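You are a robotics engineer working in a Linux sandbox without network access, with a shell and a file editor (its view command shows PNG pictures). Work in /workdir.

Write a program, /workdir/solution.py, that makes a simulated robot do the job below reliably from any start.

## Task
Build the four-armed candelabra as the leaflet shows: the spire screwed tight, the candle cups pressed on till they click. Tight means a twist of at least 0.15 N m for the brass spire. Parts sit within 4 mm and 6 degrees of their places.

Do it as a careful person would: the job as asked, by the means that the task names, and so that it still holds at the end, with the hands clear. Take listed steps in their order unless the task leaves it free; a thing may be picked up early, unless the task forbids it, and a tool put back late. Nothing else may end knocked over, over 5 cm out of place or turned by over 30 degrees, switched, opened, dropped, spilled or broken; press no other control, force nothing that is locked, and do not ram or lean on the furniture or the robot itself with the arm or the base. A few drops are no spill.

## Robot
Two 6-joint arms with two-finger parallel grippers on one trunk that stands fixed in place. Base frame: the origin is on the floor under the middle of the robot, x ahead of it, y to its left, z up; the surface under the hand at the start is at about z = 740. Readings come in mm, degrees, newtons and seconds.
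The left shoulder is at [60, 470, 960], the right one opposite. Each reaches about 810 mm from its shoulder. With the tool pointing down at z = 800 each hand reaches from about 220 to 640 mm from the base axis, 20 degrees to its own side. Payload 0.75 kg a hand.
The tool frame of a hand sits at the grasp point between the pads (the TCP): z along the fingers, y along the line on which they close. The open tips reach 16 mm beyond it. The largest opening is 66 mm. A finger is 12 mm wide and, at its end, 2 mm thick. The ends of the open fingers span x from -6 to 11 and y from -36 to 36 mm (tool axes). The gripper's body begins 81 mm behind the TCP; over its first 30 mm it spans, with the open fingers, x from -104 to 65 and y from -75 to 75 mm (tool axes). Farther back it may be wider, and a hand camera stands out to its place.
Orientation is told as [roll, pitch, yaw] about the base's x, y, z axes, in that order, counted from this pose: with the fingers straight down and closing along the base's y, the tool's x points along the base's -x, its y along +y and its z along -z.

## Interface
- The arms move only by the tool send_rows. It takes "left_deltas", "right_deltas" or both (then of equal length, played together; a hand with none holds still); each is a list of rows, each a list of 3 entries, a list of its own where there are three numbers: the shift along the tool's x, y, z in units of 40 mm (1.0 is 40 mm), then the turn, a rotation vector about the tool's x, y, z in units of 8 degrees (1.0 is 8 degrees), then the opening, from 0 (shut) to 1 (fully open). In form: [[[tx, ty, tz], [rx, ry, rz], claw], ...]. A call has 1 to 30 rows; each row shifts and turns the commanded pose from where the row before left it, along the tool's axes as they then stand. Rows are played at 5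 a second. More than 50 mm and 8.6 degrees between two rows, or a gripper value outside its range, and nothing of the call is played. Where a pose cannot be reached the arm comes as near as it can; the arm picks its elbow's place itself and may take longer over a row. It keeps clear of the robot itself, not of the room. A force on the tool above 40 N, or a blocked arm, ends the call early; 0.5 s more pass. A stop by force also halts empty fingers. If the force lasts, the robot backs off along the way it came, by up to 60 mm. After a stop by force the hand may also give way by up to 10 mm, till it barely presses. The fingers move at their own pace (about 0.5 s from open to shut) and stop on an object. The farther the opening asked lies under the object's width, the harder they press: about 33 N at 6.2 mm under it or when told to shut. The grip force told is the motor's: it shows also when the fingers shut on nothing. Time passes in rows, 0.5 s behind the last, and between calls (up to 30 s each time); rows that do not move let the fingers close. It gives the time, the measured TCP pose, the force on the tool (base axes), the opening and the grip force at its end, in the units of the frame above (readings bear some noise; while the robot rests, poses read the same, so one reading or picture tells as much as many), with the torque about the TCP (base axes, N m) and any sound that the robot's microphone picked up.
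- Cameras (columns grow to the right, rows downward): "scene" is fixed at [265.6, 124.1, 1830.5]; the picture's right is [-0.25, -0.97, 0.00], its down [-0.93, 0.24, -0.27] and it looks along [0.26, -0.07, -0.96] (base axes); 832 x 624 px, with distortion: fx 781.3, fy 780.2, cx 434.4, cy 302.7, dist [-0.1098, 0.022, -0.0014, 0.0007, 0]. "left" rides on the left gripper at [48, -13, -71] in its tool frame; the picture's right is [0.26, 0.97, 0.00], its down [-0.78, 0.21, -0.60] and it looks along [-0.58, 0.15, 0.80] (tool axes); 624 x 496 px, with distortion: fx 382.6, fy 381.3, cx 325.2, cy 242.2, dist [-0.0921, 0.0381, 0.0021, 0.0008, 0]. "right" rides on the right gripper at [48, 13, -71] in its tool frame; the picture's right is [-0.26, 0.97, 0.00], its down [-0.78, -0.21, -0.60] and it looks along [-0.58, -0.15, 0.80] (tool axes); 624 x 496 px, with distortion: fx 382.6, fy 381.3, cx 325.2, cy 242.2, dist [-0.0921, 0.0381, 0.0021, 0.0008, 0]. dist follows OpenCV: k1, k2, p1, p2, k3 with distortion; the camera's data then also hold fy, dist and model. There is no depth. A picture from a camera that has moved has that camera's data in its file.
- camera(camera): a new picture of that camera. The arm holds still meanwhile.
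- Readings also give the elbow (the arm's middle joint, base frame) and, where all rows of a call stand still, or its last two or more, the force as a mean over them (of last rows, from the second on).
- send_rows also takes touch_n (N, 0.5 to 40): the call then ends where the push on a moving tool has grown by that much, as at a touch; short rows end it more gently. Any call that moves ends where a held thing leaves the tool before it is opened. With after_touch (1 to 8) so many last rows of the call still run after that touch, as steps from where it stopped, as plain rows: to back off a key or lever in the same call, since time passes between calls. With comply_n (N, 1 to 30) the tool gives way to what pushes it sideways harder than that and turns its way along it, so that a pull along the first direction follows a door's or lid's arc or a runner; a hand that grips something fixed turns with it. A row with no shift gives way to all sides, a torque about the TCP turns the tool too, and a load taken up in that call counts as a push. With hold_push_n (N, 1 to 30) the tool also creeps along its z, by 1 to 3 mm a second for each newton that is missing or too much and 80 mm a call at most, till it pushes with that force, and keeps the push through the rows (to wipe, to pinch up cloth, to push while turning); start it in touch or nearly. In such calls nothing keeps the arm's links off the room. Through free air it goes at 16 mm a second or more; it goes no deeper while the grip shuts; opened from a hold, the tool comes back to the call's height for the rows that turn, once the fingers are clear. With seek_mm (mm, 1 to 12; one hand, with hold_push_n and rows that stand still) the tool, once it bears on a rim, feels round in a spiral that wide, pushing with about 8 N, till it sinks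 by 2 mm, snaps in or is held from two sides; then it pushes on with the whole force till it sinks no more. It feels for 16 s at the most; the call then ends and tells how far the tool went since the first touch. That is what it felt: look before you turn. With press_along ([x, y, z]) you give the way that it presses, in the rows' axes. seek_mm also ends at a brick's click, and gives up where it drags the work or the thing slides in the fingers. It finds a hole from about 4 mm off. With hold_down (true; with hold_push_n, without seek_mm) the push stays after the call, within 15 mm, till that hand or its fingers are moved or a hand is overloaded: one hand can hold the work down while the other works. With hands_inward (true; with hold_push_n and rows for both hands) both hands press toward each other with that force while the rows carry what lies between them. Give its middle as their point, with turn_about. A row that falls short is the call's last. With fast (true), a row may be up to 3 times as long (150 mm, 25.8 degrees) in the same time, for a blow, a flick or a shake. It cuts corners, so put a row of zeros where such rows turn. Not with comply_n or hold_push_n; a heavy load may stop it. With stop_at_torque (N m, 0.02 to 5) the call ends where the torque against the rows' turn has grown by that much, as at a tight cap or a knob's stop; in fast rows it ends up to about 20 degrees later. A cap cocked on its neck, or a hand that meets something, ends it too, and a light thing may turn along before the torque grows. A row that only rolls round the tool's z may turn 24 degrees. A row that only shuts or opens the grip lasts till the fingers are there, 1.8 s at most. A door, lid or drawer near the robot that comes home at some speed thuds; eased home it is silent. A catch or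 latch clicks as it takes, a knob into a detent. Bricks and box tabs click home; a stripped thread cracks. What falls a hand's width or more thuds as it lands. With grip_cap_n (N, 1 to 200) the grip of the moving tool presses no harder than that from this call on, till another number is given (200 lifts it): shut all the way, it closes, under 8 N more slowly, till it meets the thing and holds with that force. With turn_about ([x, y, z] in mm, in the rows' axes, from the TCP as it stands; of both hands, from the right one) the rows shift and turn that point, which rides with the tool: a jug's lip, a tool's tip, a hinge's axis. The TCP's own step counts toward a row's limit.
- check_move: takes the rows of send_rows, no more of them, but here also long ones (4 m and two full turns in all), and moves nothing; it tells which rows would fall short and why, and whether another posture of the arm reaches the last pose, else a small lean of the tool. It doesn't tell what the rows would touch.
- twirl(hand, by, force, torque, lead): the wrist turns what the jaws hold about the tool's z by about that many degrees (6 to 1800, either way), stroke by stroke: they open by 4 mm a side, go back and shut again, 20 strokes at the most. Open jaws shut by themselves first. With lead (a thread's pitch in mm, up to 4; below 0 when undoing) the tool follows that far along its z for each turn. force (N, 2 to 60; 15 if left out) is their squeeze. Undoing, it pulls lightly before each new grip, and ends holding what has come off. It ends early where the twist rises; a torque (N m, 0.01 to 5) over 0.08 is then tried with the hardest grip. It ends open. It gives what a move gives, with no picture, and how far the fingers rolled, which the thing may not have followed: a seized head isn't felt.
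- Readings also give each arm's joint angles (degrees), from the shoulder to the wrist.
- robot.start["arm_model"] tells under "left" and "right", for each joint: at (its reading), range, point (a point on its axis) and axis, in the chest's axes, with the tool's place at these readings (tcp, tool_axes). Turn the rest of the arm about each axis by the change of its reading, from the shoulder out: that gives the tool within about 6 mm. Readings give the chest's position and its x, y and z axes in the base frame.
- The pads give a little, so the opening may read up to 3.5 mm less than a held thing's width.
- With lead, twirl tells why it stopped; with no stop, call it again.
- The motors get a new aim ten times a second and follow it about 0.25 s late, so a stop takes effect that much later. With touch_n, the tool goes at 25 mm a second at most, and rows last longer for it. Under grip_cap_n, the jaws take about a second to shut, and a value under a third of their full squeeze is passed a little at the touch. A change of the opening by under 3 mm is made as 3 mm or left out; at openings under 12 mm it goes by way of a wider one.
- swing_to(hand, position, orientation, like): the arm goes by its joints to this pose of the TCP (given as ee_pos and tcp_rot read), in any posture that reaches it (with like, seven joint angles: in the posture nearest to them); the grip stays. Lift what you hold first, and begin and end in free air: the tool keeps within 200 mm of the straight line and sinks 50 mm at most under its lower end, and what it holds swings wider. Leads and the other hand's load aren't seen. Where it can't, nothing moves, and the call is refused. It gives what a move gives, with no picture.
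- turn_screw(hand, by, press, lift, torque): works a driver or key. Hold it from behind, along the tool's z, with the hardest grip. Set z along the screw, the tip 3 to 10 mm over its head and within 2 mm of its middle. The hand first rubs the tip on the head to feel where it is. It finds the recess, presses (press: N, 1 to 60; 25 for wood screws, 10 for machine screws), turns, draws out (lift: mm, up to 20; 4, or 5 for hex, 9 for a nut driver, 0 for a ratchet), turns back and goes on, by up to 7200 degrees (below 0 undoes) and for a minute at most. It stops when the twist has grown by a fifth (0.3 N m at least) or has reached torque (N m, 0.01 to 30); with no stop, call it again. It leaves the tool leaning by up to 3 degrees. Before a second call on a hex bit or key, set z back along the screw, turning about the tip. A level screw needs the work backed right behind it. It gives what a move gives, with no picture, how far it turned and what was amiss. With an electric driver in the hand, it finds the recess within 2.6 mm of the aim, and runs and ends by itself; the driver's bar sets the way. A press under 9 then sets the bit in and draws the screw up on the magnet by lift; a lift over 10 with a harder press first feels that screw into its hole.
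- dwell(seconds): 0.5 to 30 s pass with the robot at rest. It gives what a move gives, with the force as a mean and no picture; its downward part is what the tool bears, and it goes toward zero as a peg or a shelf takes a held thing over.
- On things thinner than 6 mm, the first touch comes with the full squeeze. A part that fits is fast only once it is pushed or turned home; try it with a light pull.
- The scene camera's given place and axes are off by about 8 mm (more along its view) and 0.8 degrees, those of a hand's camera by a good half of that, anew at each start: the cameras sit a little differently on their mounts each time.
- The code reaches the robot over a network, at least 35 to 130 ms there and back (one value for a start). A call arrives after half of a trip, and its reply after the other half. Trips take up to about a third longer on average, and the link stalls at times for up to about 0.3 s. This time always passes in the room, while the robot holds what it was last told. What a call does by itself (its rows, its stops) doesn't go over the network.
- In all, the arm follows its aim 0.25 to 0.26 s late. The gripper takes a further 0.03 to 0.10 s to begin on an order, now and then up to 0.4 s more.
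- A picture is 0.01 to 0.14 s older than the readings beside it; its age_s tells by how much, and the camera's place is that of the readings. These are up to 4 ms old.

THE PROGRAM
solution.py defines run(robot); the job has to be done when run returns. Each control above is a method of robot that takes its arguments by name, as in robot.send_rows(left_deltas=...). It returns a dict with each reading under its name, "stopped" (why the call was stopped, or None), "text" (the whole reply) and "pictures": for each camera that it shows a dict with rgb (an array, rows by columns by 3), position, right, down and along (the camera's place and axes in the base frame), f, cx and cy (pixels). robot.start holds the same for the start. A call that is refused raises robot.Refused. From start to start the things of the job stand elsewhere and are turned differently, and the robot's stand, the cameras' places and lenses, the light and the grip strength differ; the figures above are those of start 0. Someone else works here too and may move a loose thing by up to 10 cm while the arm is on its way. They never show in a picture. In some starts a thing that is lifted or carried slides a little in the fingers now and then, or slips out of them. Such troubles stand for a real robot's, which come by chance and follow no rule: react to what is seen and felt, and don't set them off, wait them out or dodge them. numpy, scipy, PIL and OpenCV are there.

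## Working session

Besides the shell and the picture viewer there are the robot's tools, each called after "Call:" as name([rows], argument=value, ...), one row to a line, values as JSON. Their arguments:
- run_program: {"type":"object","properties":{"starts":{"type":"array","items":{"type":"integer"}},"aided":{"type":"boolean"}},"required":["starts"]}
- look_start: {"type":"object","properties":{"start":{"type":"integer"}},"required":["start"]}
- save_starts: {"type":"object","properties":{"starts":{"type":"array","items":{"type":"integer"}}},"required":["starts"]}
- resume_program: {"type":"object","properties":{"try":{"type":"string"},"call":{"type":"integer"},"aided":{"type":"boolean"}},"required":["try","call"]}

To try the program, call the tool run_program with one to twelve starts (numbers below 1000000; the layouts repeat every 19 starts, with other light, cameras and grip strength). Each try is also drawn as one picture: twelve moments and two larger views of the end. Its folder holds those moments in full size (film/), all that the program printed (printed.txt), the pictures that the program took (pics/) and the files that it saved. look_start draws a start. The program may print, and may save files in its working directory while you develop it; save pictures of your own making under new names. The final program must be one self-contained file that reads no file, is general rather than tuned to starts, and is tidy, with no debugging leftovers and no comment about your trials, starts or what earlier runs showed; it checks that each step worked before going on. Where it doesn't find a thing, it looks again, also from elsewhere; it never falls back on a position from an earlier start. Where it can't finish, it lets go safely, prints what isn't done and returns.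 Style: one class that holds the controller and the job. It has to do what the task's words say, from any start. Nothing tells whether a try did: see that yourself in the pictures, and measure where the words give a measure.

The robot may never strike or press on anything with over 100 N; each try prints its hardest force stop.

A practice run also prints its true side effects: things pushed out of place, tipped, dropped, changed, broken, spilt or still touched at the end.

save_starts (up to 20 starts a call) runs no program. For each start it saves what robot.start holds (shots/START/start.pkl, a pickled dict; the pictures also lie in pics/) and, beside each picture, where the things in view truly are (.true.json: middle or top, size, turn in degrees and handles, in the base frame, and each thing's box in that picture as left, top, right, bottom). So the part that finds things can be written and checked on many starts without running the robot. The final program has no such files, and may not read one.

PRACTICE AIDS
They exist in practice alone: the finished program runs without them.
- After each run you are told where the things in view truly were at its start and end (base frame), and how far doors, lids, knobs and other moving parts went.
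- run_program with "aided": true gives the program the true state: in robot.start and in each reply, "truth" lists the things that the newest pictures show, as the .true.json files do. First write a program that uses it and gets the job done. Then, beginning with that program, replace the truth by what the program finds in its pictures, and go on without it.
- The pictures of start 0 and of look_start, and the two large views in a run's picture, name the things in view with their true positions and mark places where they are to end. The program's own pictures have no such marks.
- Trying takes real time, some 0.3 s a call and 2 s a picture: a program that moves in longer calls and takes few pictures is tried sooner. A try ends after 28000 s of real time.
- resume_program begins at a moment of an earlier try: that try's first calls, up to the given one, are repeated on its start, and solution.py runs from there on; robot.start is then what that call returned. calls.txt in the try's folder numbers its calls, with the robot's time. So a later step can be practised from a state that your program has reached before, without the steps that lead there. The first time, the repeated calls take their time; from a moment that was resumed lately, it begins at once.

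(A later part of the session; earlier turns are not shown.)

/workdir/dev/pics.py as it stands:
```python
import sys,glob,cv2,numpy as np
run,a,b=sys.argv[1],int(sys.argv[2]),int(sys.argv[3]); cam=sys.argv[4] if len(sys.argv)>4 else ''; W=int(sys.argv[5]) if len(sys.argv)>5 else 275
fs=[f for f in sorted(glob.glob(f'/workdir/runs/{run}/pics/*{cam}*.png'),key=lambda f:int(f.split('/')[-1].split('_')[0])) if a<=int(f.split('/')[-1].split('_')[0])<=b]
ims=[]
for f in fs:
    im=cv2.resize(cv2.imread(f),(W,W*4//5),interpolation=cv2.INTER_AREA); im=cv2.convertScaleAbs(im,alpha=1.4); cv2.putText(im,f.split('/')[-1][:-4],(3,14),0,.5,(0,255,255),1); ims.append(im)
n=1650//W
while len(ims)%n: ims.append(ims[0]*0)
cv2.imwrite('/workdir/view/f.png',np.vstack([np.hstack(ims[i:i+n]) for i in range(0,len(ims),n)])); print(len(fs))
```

Call:
run_program(starts=[227,228,229,230,231,232,233,234,235,236])

```text
start 227: the program ran to its end; ended at 2041 s after 1078 calls; force stops 2, the hardest at 40 N; side effects: none; picture: runs/043_start227/film.png
truly, at the start (base frame, mm): candelabra foot middle [438.0, -92.0, 845.0], turned -153.0 degrees; baluster stem middle [594.0, 323.0, 773.0], turned 6.0 degrees; four-way hub middle [659.0, 219.0, 770.0], turned 176.0 degrees; copper knop middle [558.0, 96.0, 769.0], turned -15.0 degrees; scroll arm middle [487.0, 345.0, 748.0], turned -166.0 degrees; drip pan middle [451.0, -244.0, 765.0], turned -90.0 degrees; scroll arm middle [445.0, 47.0, 760.0], turned 137.0 degrees; drip pan middle [451.0, -334.0, 765.0], turned -90.0 degrees; scroll arm middle [483.0, 171.0, 794.0], turned 180.0 degrees; drip pan middle [536.0, -244.0, 765.0], turned -90.0 degrees; scroll arm middle [574.0, 198.0, 760.0], turned 106.0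 degrees; drip pan middle [536.0, -334.0, 765.0], turned -90.0 degrees; brass spire middle [596.0, 33.0, 763.0], turned -140.0 degrees; candle cup middle [601.0, -170.0, 765.0], turned -47.0 degrees; candle cup middle [669.0, -213.0, 753.0], turned 65.0 degrees; candle cup middle [663.0, -314.0, 759.0], turned 15.0 degrees
truly, at the end (base frame, mm): candelabra foot middle [325.0, 7.0, 833.0], turned 180.0 degrees; baluster stem middle [325.0, 6.0, 807.0], turned -35.0 degrees; four-way hub middle [325.0, 7.0, 860.0], turned 89.0 degrees; copper knop middle [325.0, 6.0, 897.0], turned -98.0 degrees; scroll arm middle [259.0, 8.0, 875.0], turned 179.0 degrees; drip pan middle [224.0, 9.0, 893.0], turned 151.0 degrees; scroll arm middle [327.0, 73.0, 875.0], turned 89.0 degrees; drip pan middle [324.0, -95.0, 893.0], turned -171.0 degrees; scroll arm middle [324.0, -59.0, 875.0], turned -91.0 degrees; drip pan middle [328.0, 108.0, 893.0], turned -132.0 degrees; scroll arm middle [391.0, 5.0, 875.0], turned -1.0 degrees; drip pan middle [427.0, 5.0, 893.0], turned -156.0 degrees; brass spire middle [325.0, 7.0, 943.0], turned 88.0 degrees; candle cup middle [327.0, 109.0, 917.0], turned -172.0 degrees; candle cup middle [324.0, -95.0, 917.0], turned -46.0 degrees; candle cup middle [223.0, 9.0, 917.0], turned -72.0 degrees
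Setback: the hub is not where it was
Setback: the hub has slipped out
Setback: the left arm was stopped: stopped in row 4 (left hand): the force on the tool passed its limit at 40 N (the readings are from after the stop); the commanded pose is now the measured one
Setback: the left arm was stopped: stopped in row 4 (left hand): the force on the tool passed its limit at 40 N (the readings are from after the stop); the commanded pose is now the measured one
The candelabra is built.

start 228: the program ran to its end; ended at 1782 s after 934 calls; force stops 0; side effects: none; picture: runs/043_start228/film.png
truly, at the start (base frame, mm): candelabra foot middle [481.0, 10.0, 845.0], turned -88.0 degrees; baluster stem middle [566.0, 341.0, 785.0], turned -148.0 degrees; four-way hub middle [595.0, 248.0, 772.0], turned -43.0 degrees; copper knop middle [617.0, -91.0, 769.0], turned 166.0 degrees; scroll arm middle [409.0, 400.0, 754.0], turned -75.0 degrees; drip pan middle [451.0, -181.0, 765.0], turned -88.0 degrees; scroll arm middle [427.0, 113.0, 756.0], turned 178.0 degrees; drip pan middle [453.0, -271.0, 765.0], turned -88.0 degrees; scroll arm middle [431.0, 351.0, 761.0], turned 100.0 degrees; drip pan middle [536.0, -179.0, 765.0], turned -88.0 degrees; scroll arm middle [394.0, 266.0, 756.0], turned -106.0 degrees; drip pan middle [538.0, -269.0, 765.0], turned -88.0 degrees; brass spire middle [563.0, 116.0, 762.0], turned 52.0 degrees; candle cup middle [541.0, -111.0, 765.0], turned -99.0 degrees; candle cup middle [616.0, -187.0, 771.0], turned -88.0 degrees; candle cup middle [474.0, -96.0, 765.0], turned -173.0 degrees
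truly, at the end (base frame, mm): candelabra foot middle [313.0, 13.0, 833.0], turned -93.0 degrees; baluster stem middle [313.0, 12.0, 807.0], turned 180.0 degrees; four-way hub middle [313.0, 13.0, 860.0], turned -91.0 degrees; copper knop middle [313.0, 13.0, 897.0], turned -117.0 degrees; scroll arm middle [315.0, 79.0, 875.0], turned 89.0 degrees; drip pan middle [212.0, 16.0, 893.0], turned 110.0 degrees; scroll arm middle [312.0, -53.0, 875.0], turned -91.0 degrees; drip pan middle [311.0, -88.0, 893.0], turned 149.0 degrees; scroll arm middle [247.0, 15.0, 875.0], turned 179.0 degrees; drip pan middle [315.0, 114.0, 893.0], turned -119.0 degrees; scroll arm middle [379.0, 12.0, 875.0], turned -1.0 degrees; drip pan middle [415.0, 11.0, 893.0], turned -160.0 degrees; brass spire middle [313.0, 13.0, 943.0], turned 41.0 degrees; candle cup middle [211.0, 15.0, 917.0], turned -65.0 degrees; candle cup middle [315.0, 115.0, 917.0], turned -10.0 degrees; candle cup middle [311.0, -89.0, 917.0], turned -101.0 degrees
The candelabra is built.

start 229: the program ran to its end; ended at 1943 s after 1054 calls; force stops 0; side effects: none; picture: runs/043_start229/film.png
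truly, at the start (base frame, mm): candelabra foot middle [490.0, 21.0, 845.0], turned 89.0 degrees; baluster stem middle [617.0, 425.0, 760.0], turned -170.0 degrees; four-way hub middle [608.0, 244.0, 772.0], turned -46.0 degrees; copper knop middle [567.0, -93.0, 769.0], turned 164.0 degrees; scroll arm middle [439.0, 373.0, 754.0], turned -31.0 degrees; drip pan middle [446.0, -178.0, 765.0], turned -91.0 degrees; scroll arm middle [434.0, 222.0, 760.0], turned -124.0 degrees; drip pan middle [445.0, -268.0, 765.0], turned -91.0 degrees; scroll arm middle [444.0, 149.0, 760.0], turned -162.0 degrees; drip pan middle [531.0, -180.0, 765.0], turned -91.0 degrees; scroll arm middle [485.0, 186.0, 794.0], turned 179.0 degrees; drip pan middle [530.0, -270.0, 765.0], turned -91.0 degrees; brass spire middle [614.0, -28.0, 763.0], turned -16.0 degrees; candle cup middle [602.0, -210.0, 765.0], turned 123.0 degrees; candle cup middle [630.0, 54.0, 765.0], turned -156.0 degrees; candle cup middle [423.0, -119.0, 765.0], turned -36.0 degrees
truly, at the end (base frame, mm): candelabra foot middle [324.0, 16.0, 833.0], turned 88.0 degrees; baluster stem middle [324.0, 15.0, 807.0], turned -38.0 degrees; four-way hub middle [324.0, 16.0, 860.0], turned -93.0 degrees; copper knop middle [324.0, 16.0, 897.0], turned -156.0 degrees; scroll arm middle [327.0, 82.0, 875.0], turned 87.0 degrees; drip pan middle [222.0, 21.0, 893.0], turned 154.0 degrees; scroll arm middle [258.0, 19.0, 875.0], turned 177.0 degrees; drip pan middle [319.0, -86.0, 893.0], turned -172.0 degrees; scroll arm middle [390.0, 13.0, 875.0], turned -3.0 degrees; drip pan middle [329.0, 118.0, 893.0], turned 8.0 degrees; scroll arm middle [321.0, -50.0, 875.0], turned -93.0 degrees; drip pan middle [425.0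, 11.0, 893.0], turned -163.0 degrees; brass spire middle [324.0, 16.0, 943.0], turned 113.0 degrees; candle cup middle [426.0, 11.0, 917.0], turned -95.0 degrees; candle cup middle [328.0, 118.0, 917.0], turned 100.0 degrees; candle cup middle [320.0, -86.0, 917.0], turned -74.0 degrees
Setback: the knop has slipped out
The candelabra is built.

start 230: the program ran to its end; ended at 1894 s after 1042 calls; force stops 0; side effects: none; picture: runs/043_start230/film.png
truly, at the start (base frame, mm): candelabra foot middle [520.0, -41.0, 845.0], turned -79.0 degrees; baluster stem middle [633.0, 353.0, 785.0], turned -41.0 degrees; four-way hub middle [464.0, 363.0, 771.0], turned 174.0 degrees; copper knop middle [552.0, 150.0, 769.0], turned -176.0 degrees; scroll arm middle [402.0, 159.0, 757.0], turned 98.0 degrees; drip pan middle [454.0, -194.0, 765.0], turned -89.0 degrees; scroll arm middle [628.0, 219.0, 758.0], turned 153.0 degrees; drip pan middle [456.0, -284.0, 765.0], turned -89.0 degrees; scroll arm middle [480.0, 221.0, 794.0], turned -179.0 degrees; drip pan middle [539.0, -193.0, 765.0], turned -89.0 degrees; scroll arm middle [508.0, 92.0, 760.0], turned 113.0 degrees; drip pan middle [541.0, -283.0, 765.0], turned -89.0 degrees; brass spire middle [558.0, 104.0, 762.0], turned 127.0 degrees; candle cup middle [630.0, -39.0, 765.0], turned 122.0 degrees; candle cup middle [641.0, 36.0, 765.0], turned 156.0 degrees; candle cup middle [595.0, -332.0, 765.0], turned 53.0 degrees
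truly, at the end (base frame, mm): candelabra foot middle [323.0, 5.0, 833.0], turned -90.0 degrees; baluster stem middle [324.0, 4.0, 807.0], turned -96.0 degrees; four-way hub middle [324.0, 4.0, 860.0], turned 89.0 degrees; copper knop middle [324.0, 4.0, 897.0], turned 163.0 degrees; scroll arm middle [257.0, 6.0, 875.0], turned 179.0 degrees; drip pan middle [222.0, 6.0, 893.0], turned -88.0 degrees; scroll arm middle [390.0, 3.0, 875.0], turned -1.0 degrees; drip pan middle [321.0, -97.0, 893.0], turned -180.0 degrees; scroll arm middle [322.0, -62.0, 875.0], turned -91.0 degrees; drip pan middle [425.0, 2.0, 893.0], turned -21.0 degrees; scroll arm middle [325.0, 70.0, 875.0], turned 89.0 degrees; drip pan middle [326.0, 106.0, 893.0], turned 28.0 degrees; brass spire middle [323.0, 5.0, 943.0], turned -27.0 degrees; candle cup middle [325.0, 106.0, 917.0], turned -63.0 degrees; candle cup middle [426.0, 2.0, 917.0], turned 37.0 degrees; candle cup middle [221.0, 6.0, 917.0], turned -106.0 degrees
Setback: the pan was missed by the fingers
The candelabra is built.

start 231: the program ran to its end; ended at 1978 s after 1049 calls; force stops 0; side effects: none; picture: runs/043_start231/film.png
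truly, at the start (base frame, mm): candelabra foot middle [481.0, -72.0, 845.0], turned 119.0 degrees; baluster stem middle [484.0, 359.0, 773.0], turned 86.0 degrees; four-way hub middle [623.0, 227.0, 772.0], turned 99.0 degrees; copper knop middle [549.0, 144.0, 769.0], turned -1.0 degrees; scroll arm middle [466.0, 308.0, 794.0], turned -178.0 degrees; drip pan middle [450.0, -208.0, 765.0], turned -88.0 degrees; scroll arm middle [588.0, 330.0, 760.0], turned 19.0 degrees; drip pan middle [453.0, -298.0, 765.0], turned -88.0 degrees; scroll arm middle [389.0, 224.0, 757.0], turned 98.0 degrees; drip pan middle [535.0, -205.0, 765.0], turned -88.0 degrees; scroll arm middle [390.0, 71.0, 755.0], turned -5.0 degrees; drip pan middle [537.0, -295.0, 765.0], turned -88.0 degrees; brass spire middle [536.0, 60.0, 762.0], turned 100.0 degrees; candle cup middle [676.0, -138.0, 752.0], turned 5.0 degrees; candle cup middle [640.0, -56.0, 765.0], turned 175.0 degrees; candle cup middle [626.0, -313.0, 765.0], turned 11.0 degrees
truly, at the end (base frame, mm): candelabra foot middle [319.0, 8.0, 833.0], turned 91.0 degrees; baluster stem middle [318.0, 9.0, 807.0], turned 41.0 degrees; four-way hub middle [318.0, 8.0, 860.0], turned 90.0 degrees; copper knop middle [318.0, 7.0, 897.0], turned -29.0 degrees; scroll arm middle [385.0, 8.0, 875.0], turned 0.0 degrees; drip pan middle [217.0, 8.0, 893.0], turned -127.0 degrees; scroll arm middle [252.0, 8.0, 875.0], turned 180.0 degrees; drip pan middle [318.0, -94.0, 893.0], turned -157.0 degrees; scroll arm middle [319.0, 74.0, 875.0], turned 90.0 degrees; drip pan middle [319.0, 109.0, 893.0], turned 21.0 degrees; scroll arm middle [319.0, -58.0, 875.0], turned -90.0 degrees; drip pan middle [420.0, 8.0, 893.0], turned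 23.0 degrees; brass spire middle [319.0, 8.0, 943.0], turned -40.0 degrees; candle cup middle [319.0, -94.0, 917.0], turned 141.0 degrees; candle cup middle [216.0, 8.0, 917.0], turned -89.0 degrees; candle cup middle [319.0, 110.0, 918.0], turned -104.0 degrees
The candelabra is built.

start 232: the program ran to its end; ended at 1684 s after 951 calls; force stops 0; side effects: none; picture: runs/043_start232/film.png
truly, at the start (base frame, mm): candelabra foot middle [389.0, 35.0, 842.0], turned 48.0 degrees; baluster stem middle [611.0, 316.0, 785.0], turned -90.0 degrees; four-way hub middle [606.0, 231.0, 772.0], turned -45.0 degrees; copper knop middle [599.0, 139.0, 769.0], turned 81.0 degrees; scroll arm middle [478.0, 429.0, 748.0], turned -24.0 degrees; drip pan middle [451.0, -194.0, 765.0], turned -90.0 degrees; scroll arm middle [483.0, 271.0, 794.0], turned 180.0 degrees; drip pan middle [451.0, -284.0, 765.0], turned -90.0 degrees; scroll arm middle [483.0, 221.0, 794.0], turned 180.0 degrees; drip pan middle [536.0, -194.0, 765.0], turned -90.0 degrees; scroll arm middle [403.0, -129.0, 755.0], turned 34.0 degrees; drip pan middle [536.0, -284.0, 765.0], turned -90.0 degrees; brass spire middle [570.0, 58.0, 762.0], turned -9.0 degrees; candle cup middle [621.0, 23.0, 765.0], turned 9.0 degrees; candle cup middle [561.0, -18.0, 765.0], turned 51.0 degrees; candle cup middle [660.0, -256.0, 759.0], turned 47.0 degrees
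truly, at the end (base frame, mm): candelabra foot middle [322.0, 12.0, 833.0], turned 89.0 degrees; baluster stem middle [322.0, 12.0, 807.0], turned -130.0 degrees; four-way hub middle [322.0, 12.0, 860.0], turned -89.0 degrees; copper knop middle [322.0, 12.0, 897.0], turned 82.0 degrees; scroll arm middle [320.0, 78.0, 875.0], turned 91.0 degrees; drip pan middle [221.0, 10.0, 893.0], turned 168.0 degrees; scroll arm middle [256.0, 11.0, 875.0], turned -179.0 degrees; drip pan middle [325.0, -90.0, 893.0], turned -171.0 degrees; scroll arm middle [388.0, 14.0, 875.0], turned 1.0 degrees; drip pan middle [320.0, 113.0, 893.0], turned -139.0 degrees; scroll arm middle [324.0, -54.0, 875.0], turned -89.0 degrees; drip pan middle [423.0, 15.0, 893.0], turned 22.0 degrees; brass spire middle [322.0, 12.0, 943.0], turned 90.0 degrees; candle cup middle [220.0, 10.0, 917.0], turned -5.0 degrees; candle cup middle [319.0, 114.0, 917.0], turned 75.0 degrees; candle cup middle [324.0, -90.0, 917.0], turned -70.0 degrees
Setback: the arm has shifted in the fingers
Setback: the arm has shifted in the fingers
The candelabra is built.

start 233: the program ran to its end; ended at 2486 s after 1114 calls; force stops 0; side effects: none; picture: runs/043_start233/film.png
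truly, at the start (base frame, mm): candelabra foot middle [412.0, -12.0, 845.0], turned -39.0 degrees; baluster stem middle [575.0, 352.0, 785.0], turned 42.0 degrees; four-way hub middle [606.0, 231.0, 772.0], turned -45.0 degrees; copper knop middle [550.0, 124.0, 769.0], turned 3.0 degrees; scroll arm middle [492.0, 336.0, 760.0], turned -134.0 degrees; drip pan middle [451.0, -194.0, 765.0], turned -90.0 degrees; scroll arm middle [484.0, 271.0, 794.0], turned 180.0 degrees; drip pan middle [451.0, -284.0, 765.0], turned -90.0 degrees; scroll arm middle [483.0, 221.0, 794.0], turned 180.0 degrees; drip pan middle [536.0, -194.0, 765.0], turned -90.0 degrees; scroll arm middle [435.0, 172.0, 758.0], turned 21.0 degrees; drip pan middle [536.0, -284.0, 765.0], turned -90.0 degrees; brass spire middle [668.0, 85.0, 753.0], turned -55.0 degrees; candle cup middle [611.0, -70.0, 765.0], turned -24.0 degrees; candle cup middle [687.0, -190.0, 753.0], turned -131.0 degrees; candle cup middle [662.0, -298.0, 759.0], turned 27.0 degrees
truly, at the end (base frame, mm): candelabra foot middle [324.0, 21.0, 833.0], turned 2.0 degrees; baluster stem middle [325.0, 20.0, 807.0], turned 6.0 degrees; four-way hub middle [324.0, 20.0, 860.0], turned -88.0 degrees; copper knop middle [324.0, 20.0, 897.0], turned -36.0 degrees; scroll arm middle [483.0, 321.0, 794.0], turned -180.0 degrees; drip pan middle [451.0, -194.0, 765.0], turned -90.0 degrees; scroll arm middle [483.0, 271.0, 794.0], turned -180.0 degrees; drip pan middle [451.0, -284.0, 765.0], turned -90.0 degrees; scroll arm middle [483.0, 221.0, 794.0], turned -180.0 degrees; drip pan middle [536.0, -194.0, 765.0], turned -90.0 degrees; scroll arm middle [435.0, 172.0, 758.0], turned 21.0 degrees; drip pan middle [536.0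, -284.0, 765.0], turned -90.0 degrees; brass spire middle [668.0, 349.0, 751.0], turned -152.0 degrees; candle cup middle [611.0, -70.0, 765.0], turned -23.0 degrees; candle cup middle [687.0, -190.0, 753.0], turned -131.0 degrees; candle cup middle [662.0, -298.0, 759.0], turned 27.0 degrees
Setback: the arm has shifted in the fingers
Setback: the spire has slipped out
Not done: 1 x spire not built in; 4 x arm not built in; 4 x pan not built in; 4 x cup not built in

start 234: the program ran to its end; ended at 2888 s after 1389 calls; force stops 0; side effects: none; picture: runs/043_start234/film.png
truly, at the start (base frame, mm): candelabra foot middle [424.0, 62.0, 845.0], turned 154.0 degrees; baluster stem middle [515.0, 433.0, 758.0], turned 178.0 degrees; four-way hub middle [606.0, 231.0, 772.0], turned -45.0 degrees; copper knop middle [546.0, -13.0, 769.0], turned 136.0 degrees; scroll arm middle [439.0, 333.0, 760.0], turned 172.0 degrees; drip pan middle [451.0, -194.0, 765.0], turned -90.0 degrees; scroll arm middle [483.0, 271.0, 794.0], turned -180.0 degrees; drip pan middle [451.0, -284.0, 765.0], turned -90.0 degrees; scroll arm middle [454.0, 193.0, 760.0], turned 165.0 degrees; drip pan middle [536.0, -194.0, 765.0], turned -90.0 degrees; scroll arm middle [630.0, 330.0, 756.0], turned 93.0 degrees; drip pan middle [536.0, -284.0, 765.0], turned -90.0 degrees; brass spire middle [627.0, 39.0, 763.0], turned 166.0 degrees; candle cup middle [624.0, -26.0, 765.0], turned 53.0 degrees; candle cup middle [616.0, -204.0, 771.0], turned -90.0 degrees; candle cup middle [687.0, -287.0, 753.0], turned -31.0 degrees
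truly, at the end (base frame, mm): candelabra foot middle [332.0, 13.0, 833.0], turned -180.0 degrees; baluster stem middle [332.0, 12.0, 807.0], turned 3.0 degrees; four-way hub middle [332.0, 12.0, 860.0], turned -90.0 degrees; copper knop middle [332.0, 12.0, 897.0], turned 52.0 degrees; scroll arm middle [398.0, 12.0, 875.0], turned 0.0 degrees; drip pan middle [332.0, -89.0, 893.0], turned -157.0 degrees; scroll arm middle [332.0, -54.0, 875.0], turned -90.0 degrees; drip pan middle [231.0, 12.0, 893.0], turned -46.0 degrees; scroll arm middle [266.0, 13.0, 875.0], turned 180.0 degrees; drip pan middle [333.0, 114.0, 893.0], turned -142.0 degrees; scroll arm middle [332.0, 78.0, 875.0], turned 90.0 degrees; drip pan middle [434.0, 12.0, 893.0], turned -152.0 degrees; brass spire middle [332.0, 13.0, 943.0], turned -90.0 degrees; candle cup middle [332.0, -90.0, 917.0], turned -105.0 degrees; candle cup middle [332.0, 114.0, 917.0], turned -18.0 degrees; candle cup middle [435.0, 11.0, 918.0], turned -167.0 degrees
Setback: the hub is not where it was
Setback: the knop is not where it was
Setback: the spire is not where it was
Setback: the arm has shifted in the fingers
Setback: the left arm has no free way
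Setback: the arm has shifted in the fingers
Setback: the arm has shifted in the fingers
Setback: the pan was missed by the fingers
Setback: the cup has slipped out
Setback: the cup has slipped out
The candelabra is built.

start 235: the program ran to its end; ended at 2041 s after 1067 calls; force stops 0; side effects: none; picture: runs/043_start235/film.png
truly, at the start (base frame, mm): candelabra foot middle [507.0, -108.0, 845.0], turned 171.0 degrees; baluster stem middle [441.0, 325.0, 773.0], turned -162.0 degrees; four-way hub middle [606.0, 181.0, 772.0], turned -45.0 degrees; copper knop middle [540.0, 77.0, 769.0], turned -91.0 degrees; scroll arm middle [507.0, 269.0, 781.0], turned 79.0 degrees; drip pan middle [451.0, -244.0, 765.0], turned -90.0 degrees; scroll arm middle [614.0, 312.0, 757.0], turned 72.0 degrees; drip pan middle [451.0, -334.0, 765.0], turned -90.0 degrees; scroll arm middle [483.0, 54.0, 760.0], turned 160.0 degrees; drip pan middle [536.0, -244.0, 765.0], turned -90.0 degrees; scroll arm middle [402.0, 128.0, 755.0], turned -12.0 degrees; drip pan middle [536.0, -334.0, 765.0], turned -90.0 degrees; brass spire middle [613.0, -97.0, 763.0], turned 74.0 degrees; candle cup middle [613.0, 21.0, 765.0], turned 146.0 degrees; candle cup middle [596.0, -311.0, 765.0], turned 114.0 degrees; candle cup middle [573.0, -428.0, 758.0], turned -104.0 degrees
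truly, at the end (base frame, mm): candelabra foot middle [331.0, 0.0, 833.0], turned 173.0 degrees; baluster stem middle [331.0, 0.0, 807.0], turned 163.0 degrees; four-way hub middle [331.0, 0.0, 860.0], turned -99.0 degrees; copper knop middle [330.0, 0.0, 897.0], turned -138.0 degrees; scroll arm middle [265.0, 10.0, 875.0], turned 171.0 degrees; drip pan middle [314.0, -101.0, 745.0], turned -127.0 degrees; scroll arm middle [396.0, -10.0, 875.0], turned -9.0 degrees; drip pan middle [231.0, 16.0, 893.0], turned -152.0 degrees; scroll arm middle [321.0, -65.0, 875.0], turned -99.0 degrees; drip pan middle [346.0, 101.0, 893.0], turned 10.0 degrees; scroll arm middle [340.0, 66.0, 875.0], turned 81.0 degrees; drip pan middle [431.0, -15.0, 893.0], turned -139.0 degrees; brass spire middle [331.0, 0.0, 943.0], turned -46.0 degrees; candle cup middle [613.0, 21.0, 765.0], turned 146.0 degrees; candle cup middle [596.0, -310.0, 764.0], turned 115.0 degrees; candle cup middle [573.0, -428.0, 758.0], turned -109.0 degrees
Setback: the arm has slipped out
Setback: the arm has shifted in the fingers
Setback: the pan has slipped out
Setback: the pan was missed by the fingers
Setback: no pan can be taken
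Setback: no pan can be taken
Setback: no pan can be taken
Setback: no pan can be taken
Not done: 1 x pan not built in; 4 x cup not built in

start 236: the program ran to its end; ended at 1913 s after 1069 calls; force stops 0; side effects: none; picture: runs/043_start236/film.png
truly, at the start (base frame, mm): candelabra foot middle [408.0, -19.0, 845.0], turned -49.0 degrees; baluster stem middle [658.0, 351.0, 773.0], turned -27.0 degrees; four-way hub middle [562.0, 349.0, 772.0], turned 97.0 degrees; copper knop middle [641.0, 31.0, 769.0], turned -146.0 degrees; scroll arm middle [471.0, 404.0, 748.0], turned -50.0 degrees; drip pan middle [448.0, -192.0, 765.0], turned -89.0 degrees; scroll arm middle [473.0, 273.0, 794.0], turned -179.0 degrees; drip pan middle [449.0, -282.0, 765.0], turned -89.0 degrees; scroll arm middle [355.0, 276.0, 748.0], turned 52.0 degrees; drip pan middle [533.0, -191.0, 765.0], turned -89.0 degrees; scroll arm middle [439.0, 235.0, 760.0], turned -58.0 degrees; drip pan middle [534.0, -281.0, 765.0], turned -89.0 degrees; brass spire middle [575.0, 27.0, 762.0], turned 20.0 degrees; candle cup middle [590.0, -206.0, 764.0], turned -80.0 degrees; candle cup middle [559.0, -112.0, 765.0], turned -84.0 degrees; candle cup middle [447.0, -384.0, 753.0], turned -65.0 degrees
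truly, at the end (base frame, mm): candelabra foot middle [316.0, 7.0, 833.0], turned -90.0 degrees; baluster stem middle [316.0, 7.0, 807.0], turned -81.0 degrees; four-way hub middle [316.0, 7.0, 860.0], turned -91.0 degrees; copper knop middle [316.0, 7.0, 897.0], turned 141.0 degrees; scroll arm middle [250.0, 8.0, 875.0], turned 179.0 degrees; drip pan middle [215.0, 9.0, 893.0], turned -79.0 degrees; scroll arm middle [316.0, -59.0, 875.0], turned -91.0 degrees; drip pan middle [316.0, -94.0, 893.0], turned -156.0 degrees; scroll arm middle [317.0, 74.0, 875.0], turned 89.0 degrees; drip pan middle [318.0, 110.0, 893.0], turned 18.0 degrees; scroll arm middle [382.0, 7.0, 875.0], turned -1.0 degrees; drip pan middle [418.0, 6.0, 893.0], turned 8.0 degrees; brass spire middle [316.0, 7.0, 943.0], turned 42.0 degrees; candle cup middle [214.0, 9.0, 917.0], turned -48.0 degrees; candle cup middle [418.0, 6.0, 917.0], turned -43.0 degrees; candle cup middle [315.0, -94.0, 917.0], turned -111.0 degrees
Setback: the arm does not go on
Setback: the arm does not go on
The candelabra is built.
```

```bash
cd /workdir; ls runs/043_start235/pics | grep png | sort -n | tail -1; awk '{print $1,$2}' runs/043_start235/calls.txt | sed -n '700~40p' | tr '\n' ';'; python dev/pics.py 043_start235 760 985 "" 165; cp view/f.png view/a.png; python dev/pics.py 043_start233 205 560 "left" 165; cp view/f.png view/b.png
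```

```text
1127_scene.png
700 1233.5;740 1305.7;780 1390.2;820 1454.8;860 1516.9;900 1595.6;940 1728.7;980 1825.0;1020 1929.1;1060 2027.8;80
64
```

View /workdir/view/a.png

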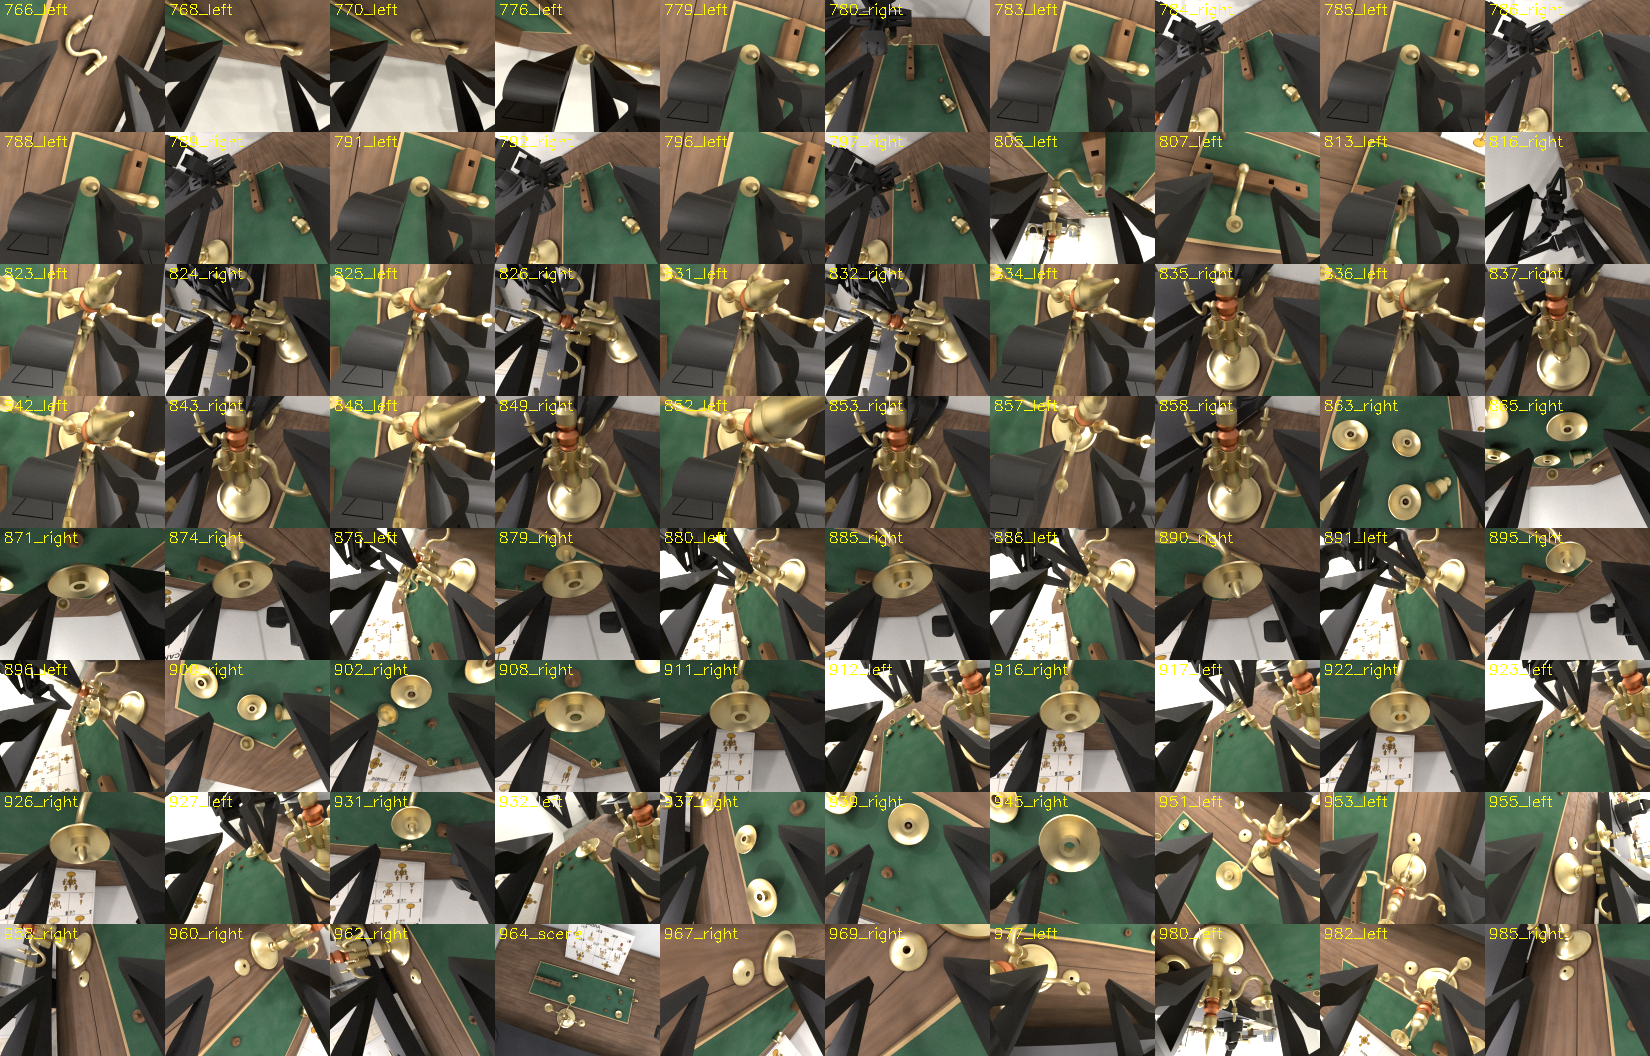

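View /workdir/view/b.png

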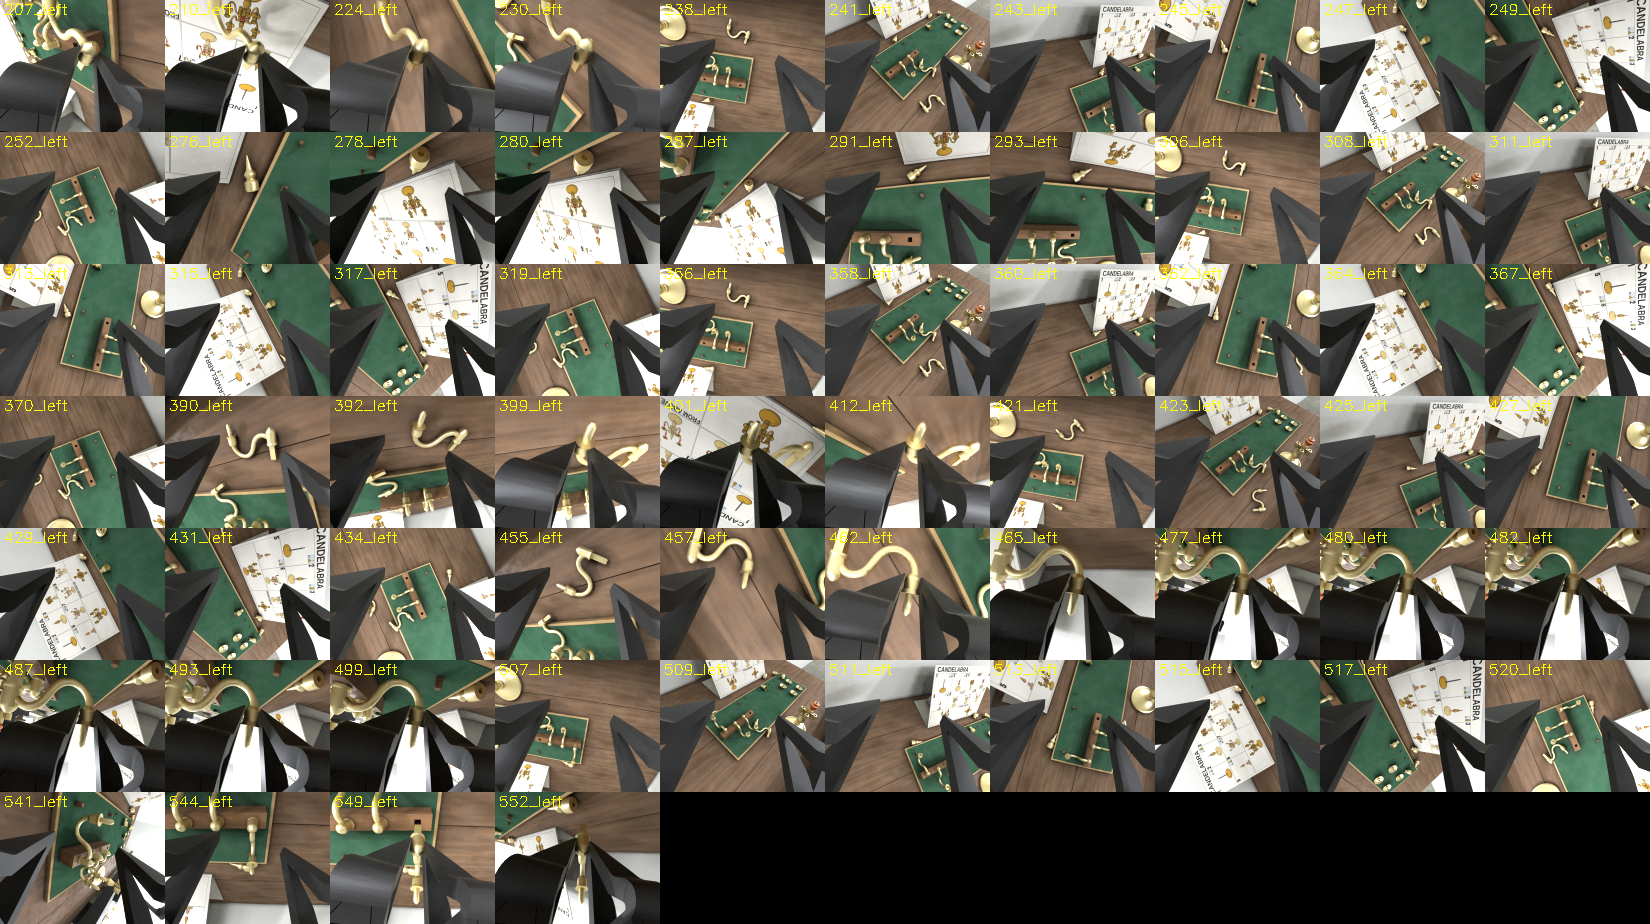

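```bash
cd /workdir; python dev/pics.py 043_start235 960 985 "" 410; cp view/f.png view/a.png; python dev/pics.py 043_start233 560 1200 "left" 137; cp view/f.png view/b.png; sed -n 895,925p runs/043_start235/calls.txt | tr '\n' ';'
```

```text
9
119
895 1581.1 s send_rows;896 1581.2 s camera;897 1586.4 s send_rows;898 1591.5 s send_rows;899 1591.5 s camera;900 1595.6 s send_rows;901 1595.7 s camera;902 1600.5 s send_rows;903 1600.6 s camera;904 1605.8 s send_rows;905 1605.9 s camera;906 1623.3 s swing_to;907 1626.9 s send_rows;908 1627.0 s camera;909 1630.7 s send_rows;910 1630.8 s camera;911 1632.3 s send_rows;912 1634.2 s send_rows;913 1635.9 s send_rows;914 1638.1 s send_rows;915 1639.9 s send_rows;916 1644.0 s send_rows;917 1650.4 s send_rows;918 1650.5 s camera;919 1651.4 s swing_to;920 1655.2 s send_rows;921 1655.3 s camera;922 1660.4 s send_rows;923 1660.5 s camera;924 1664.5 s send_rows;925 1669.0 s send_rows;
```

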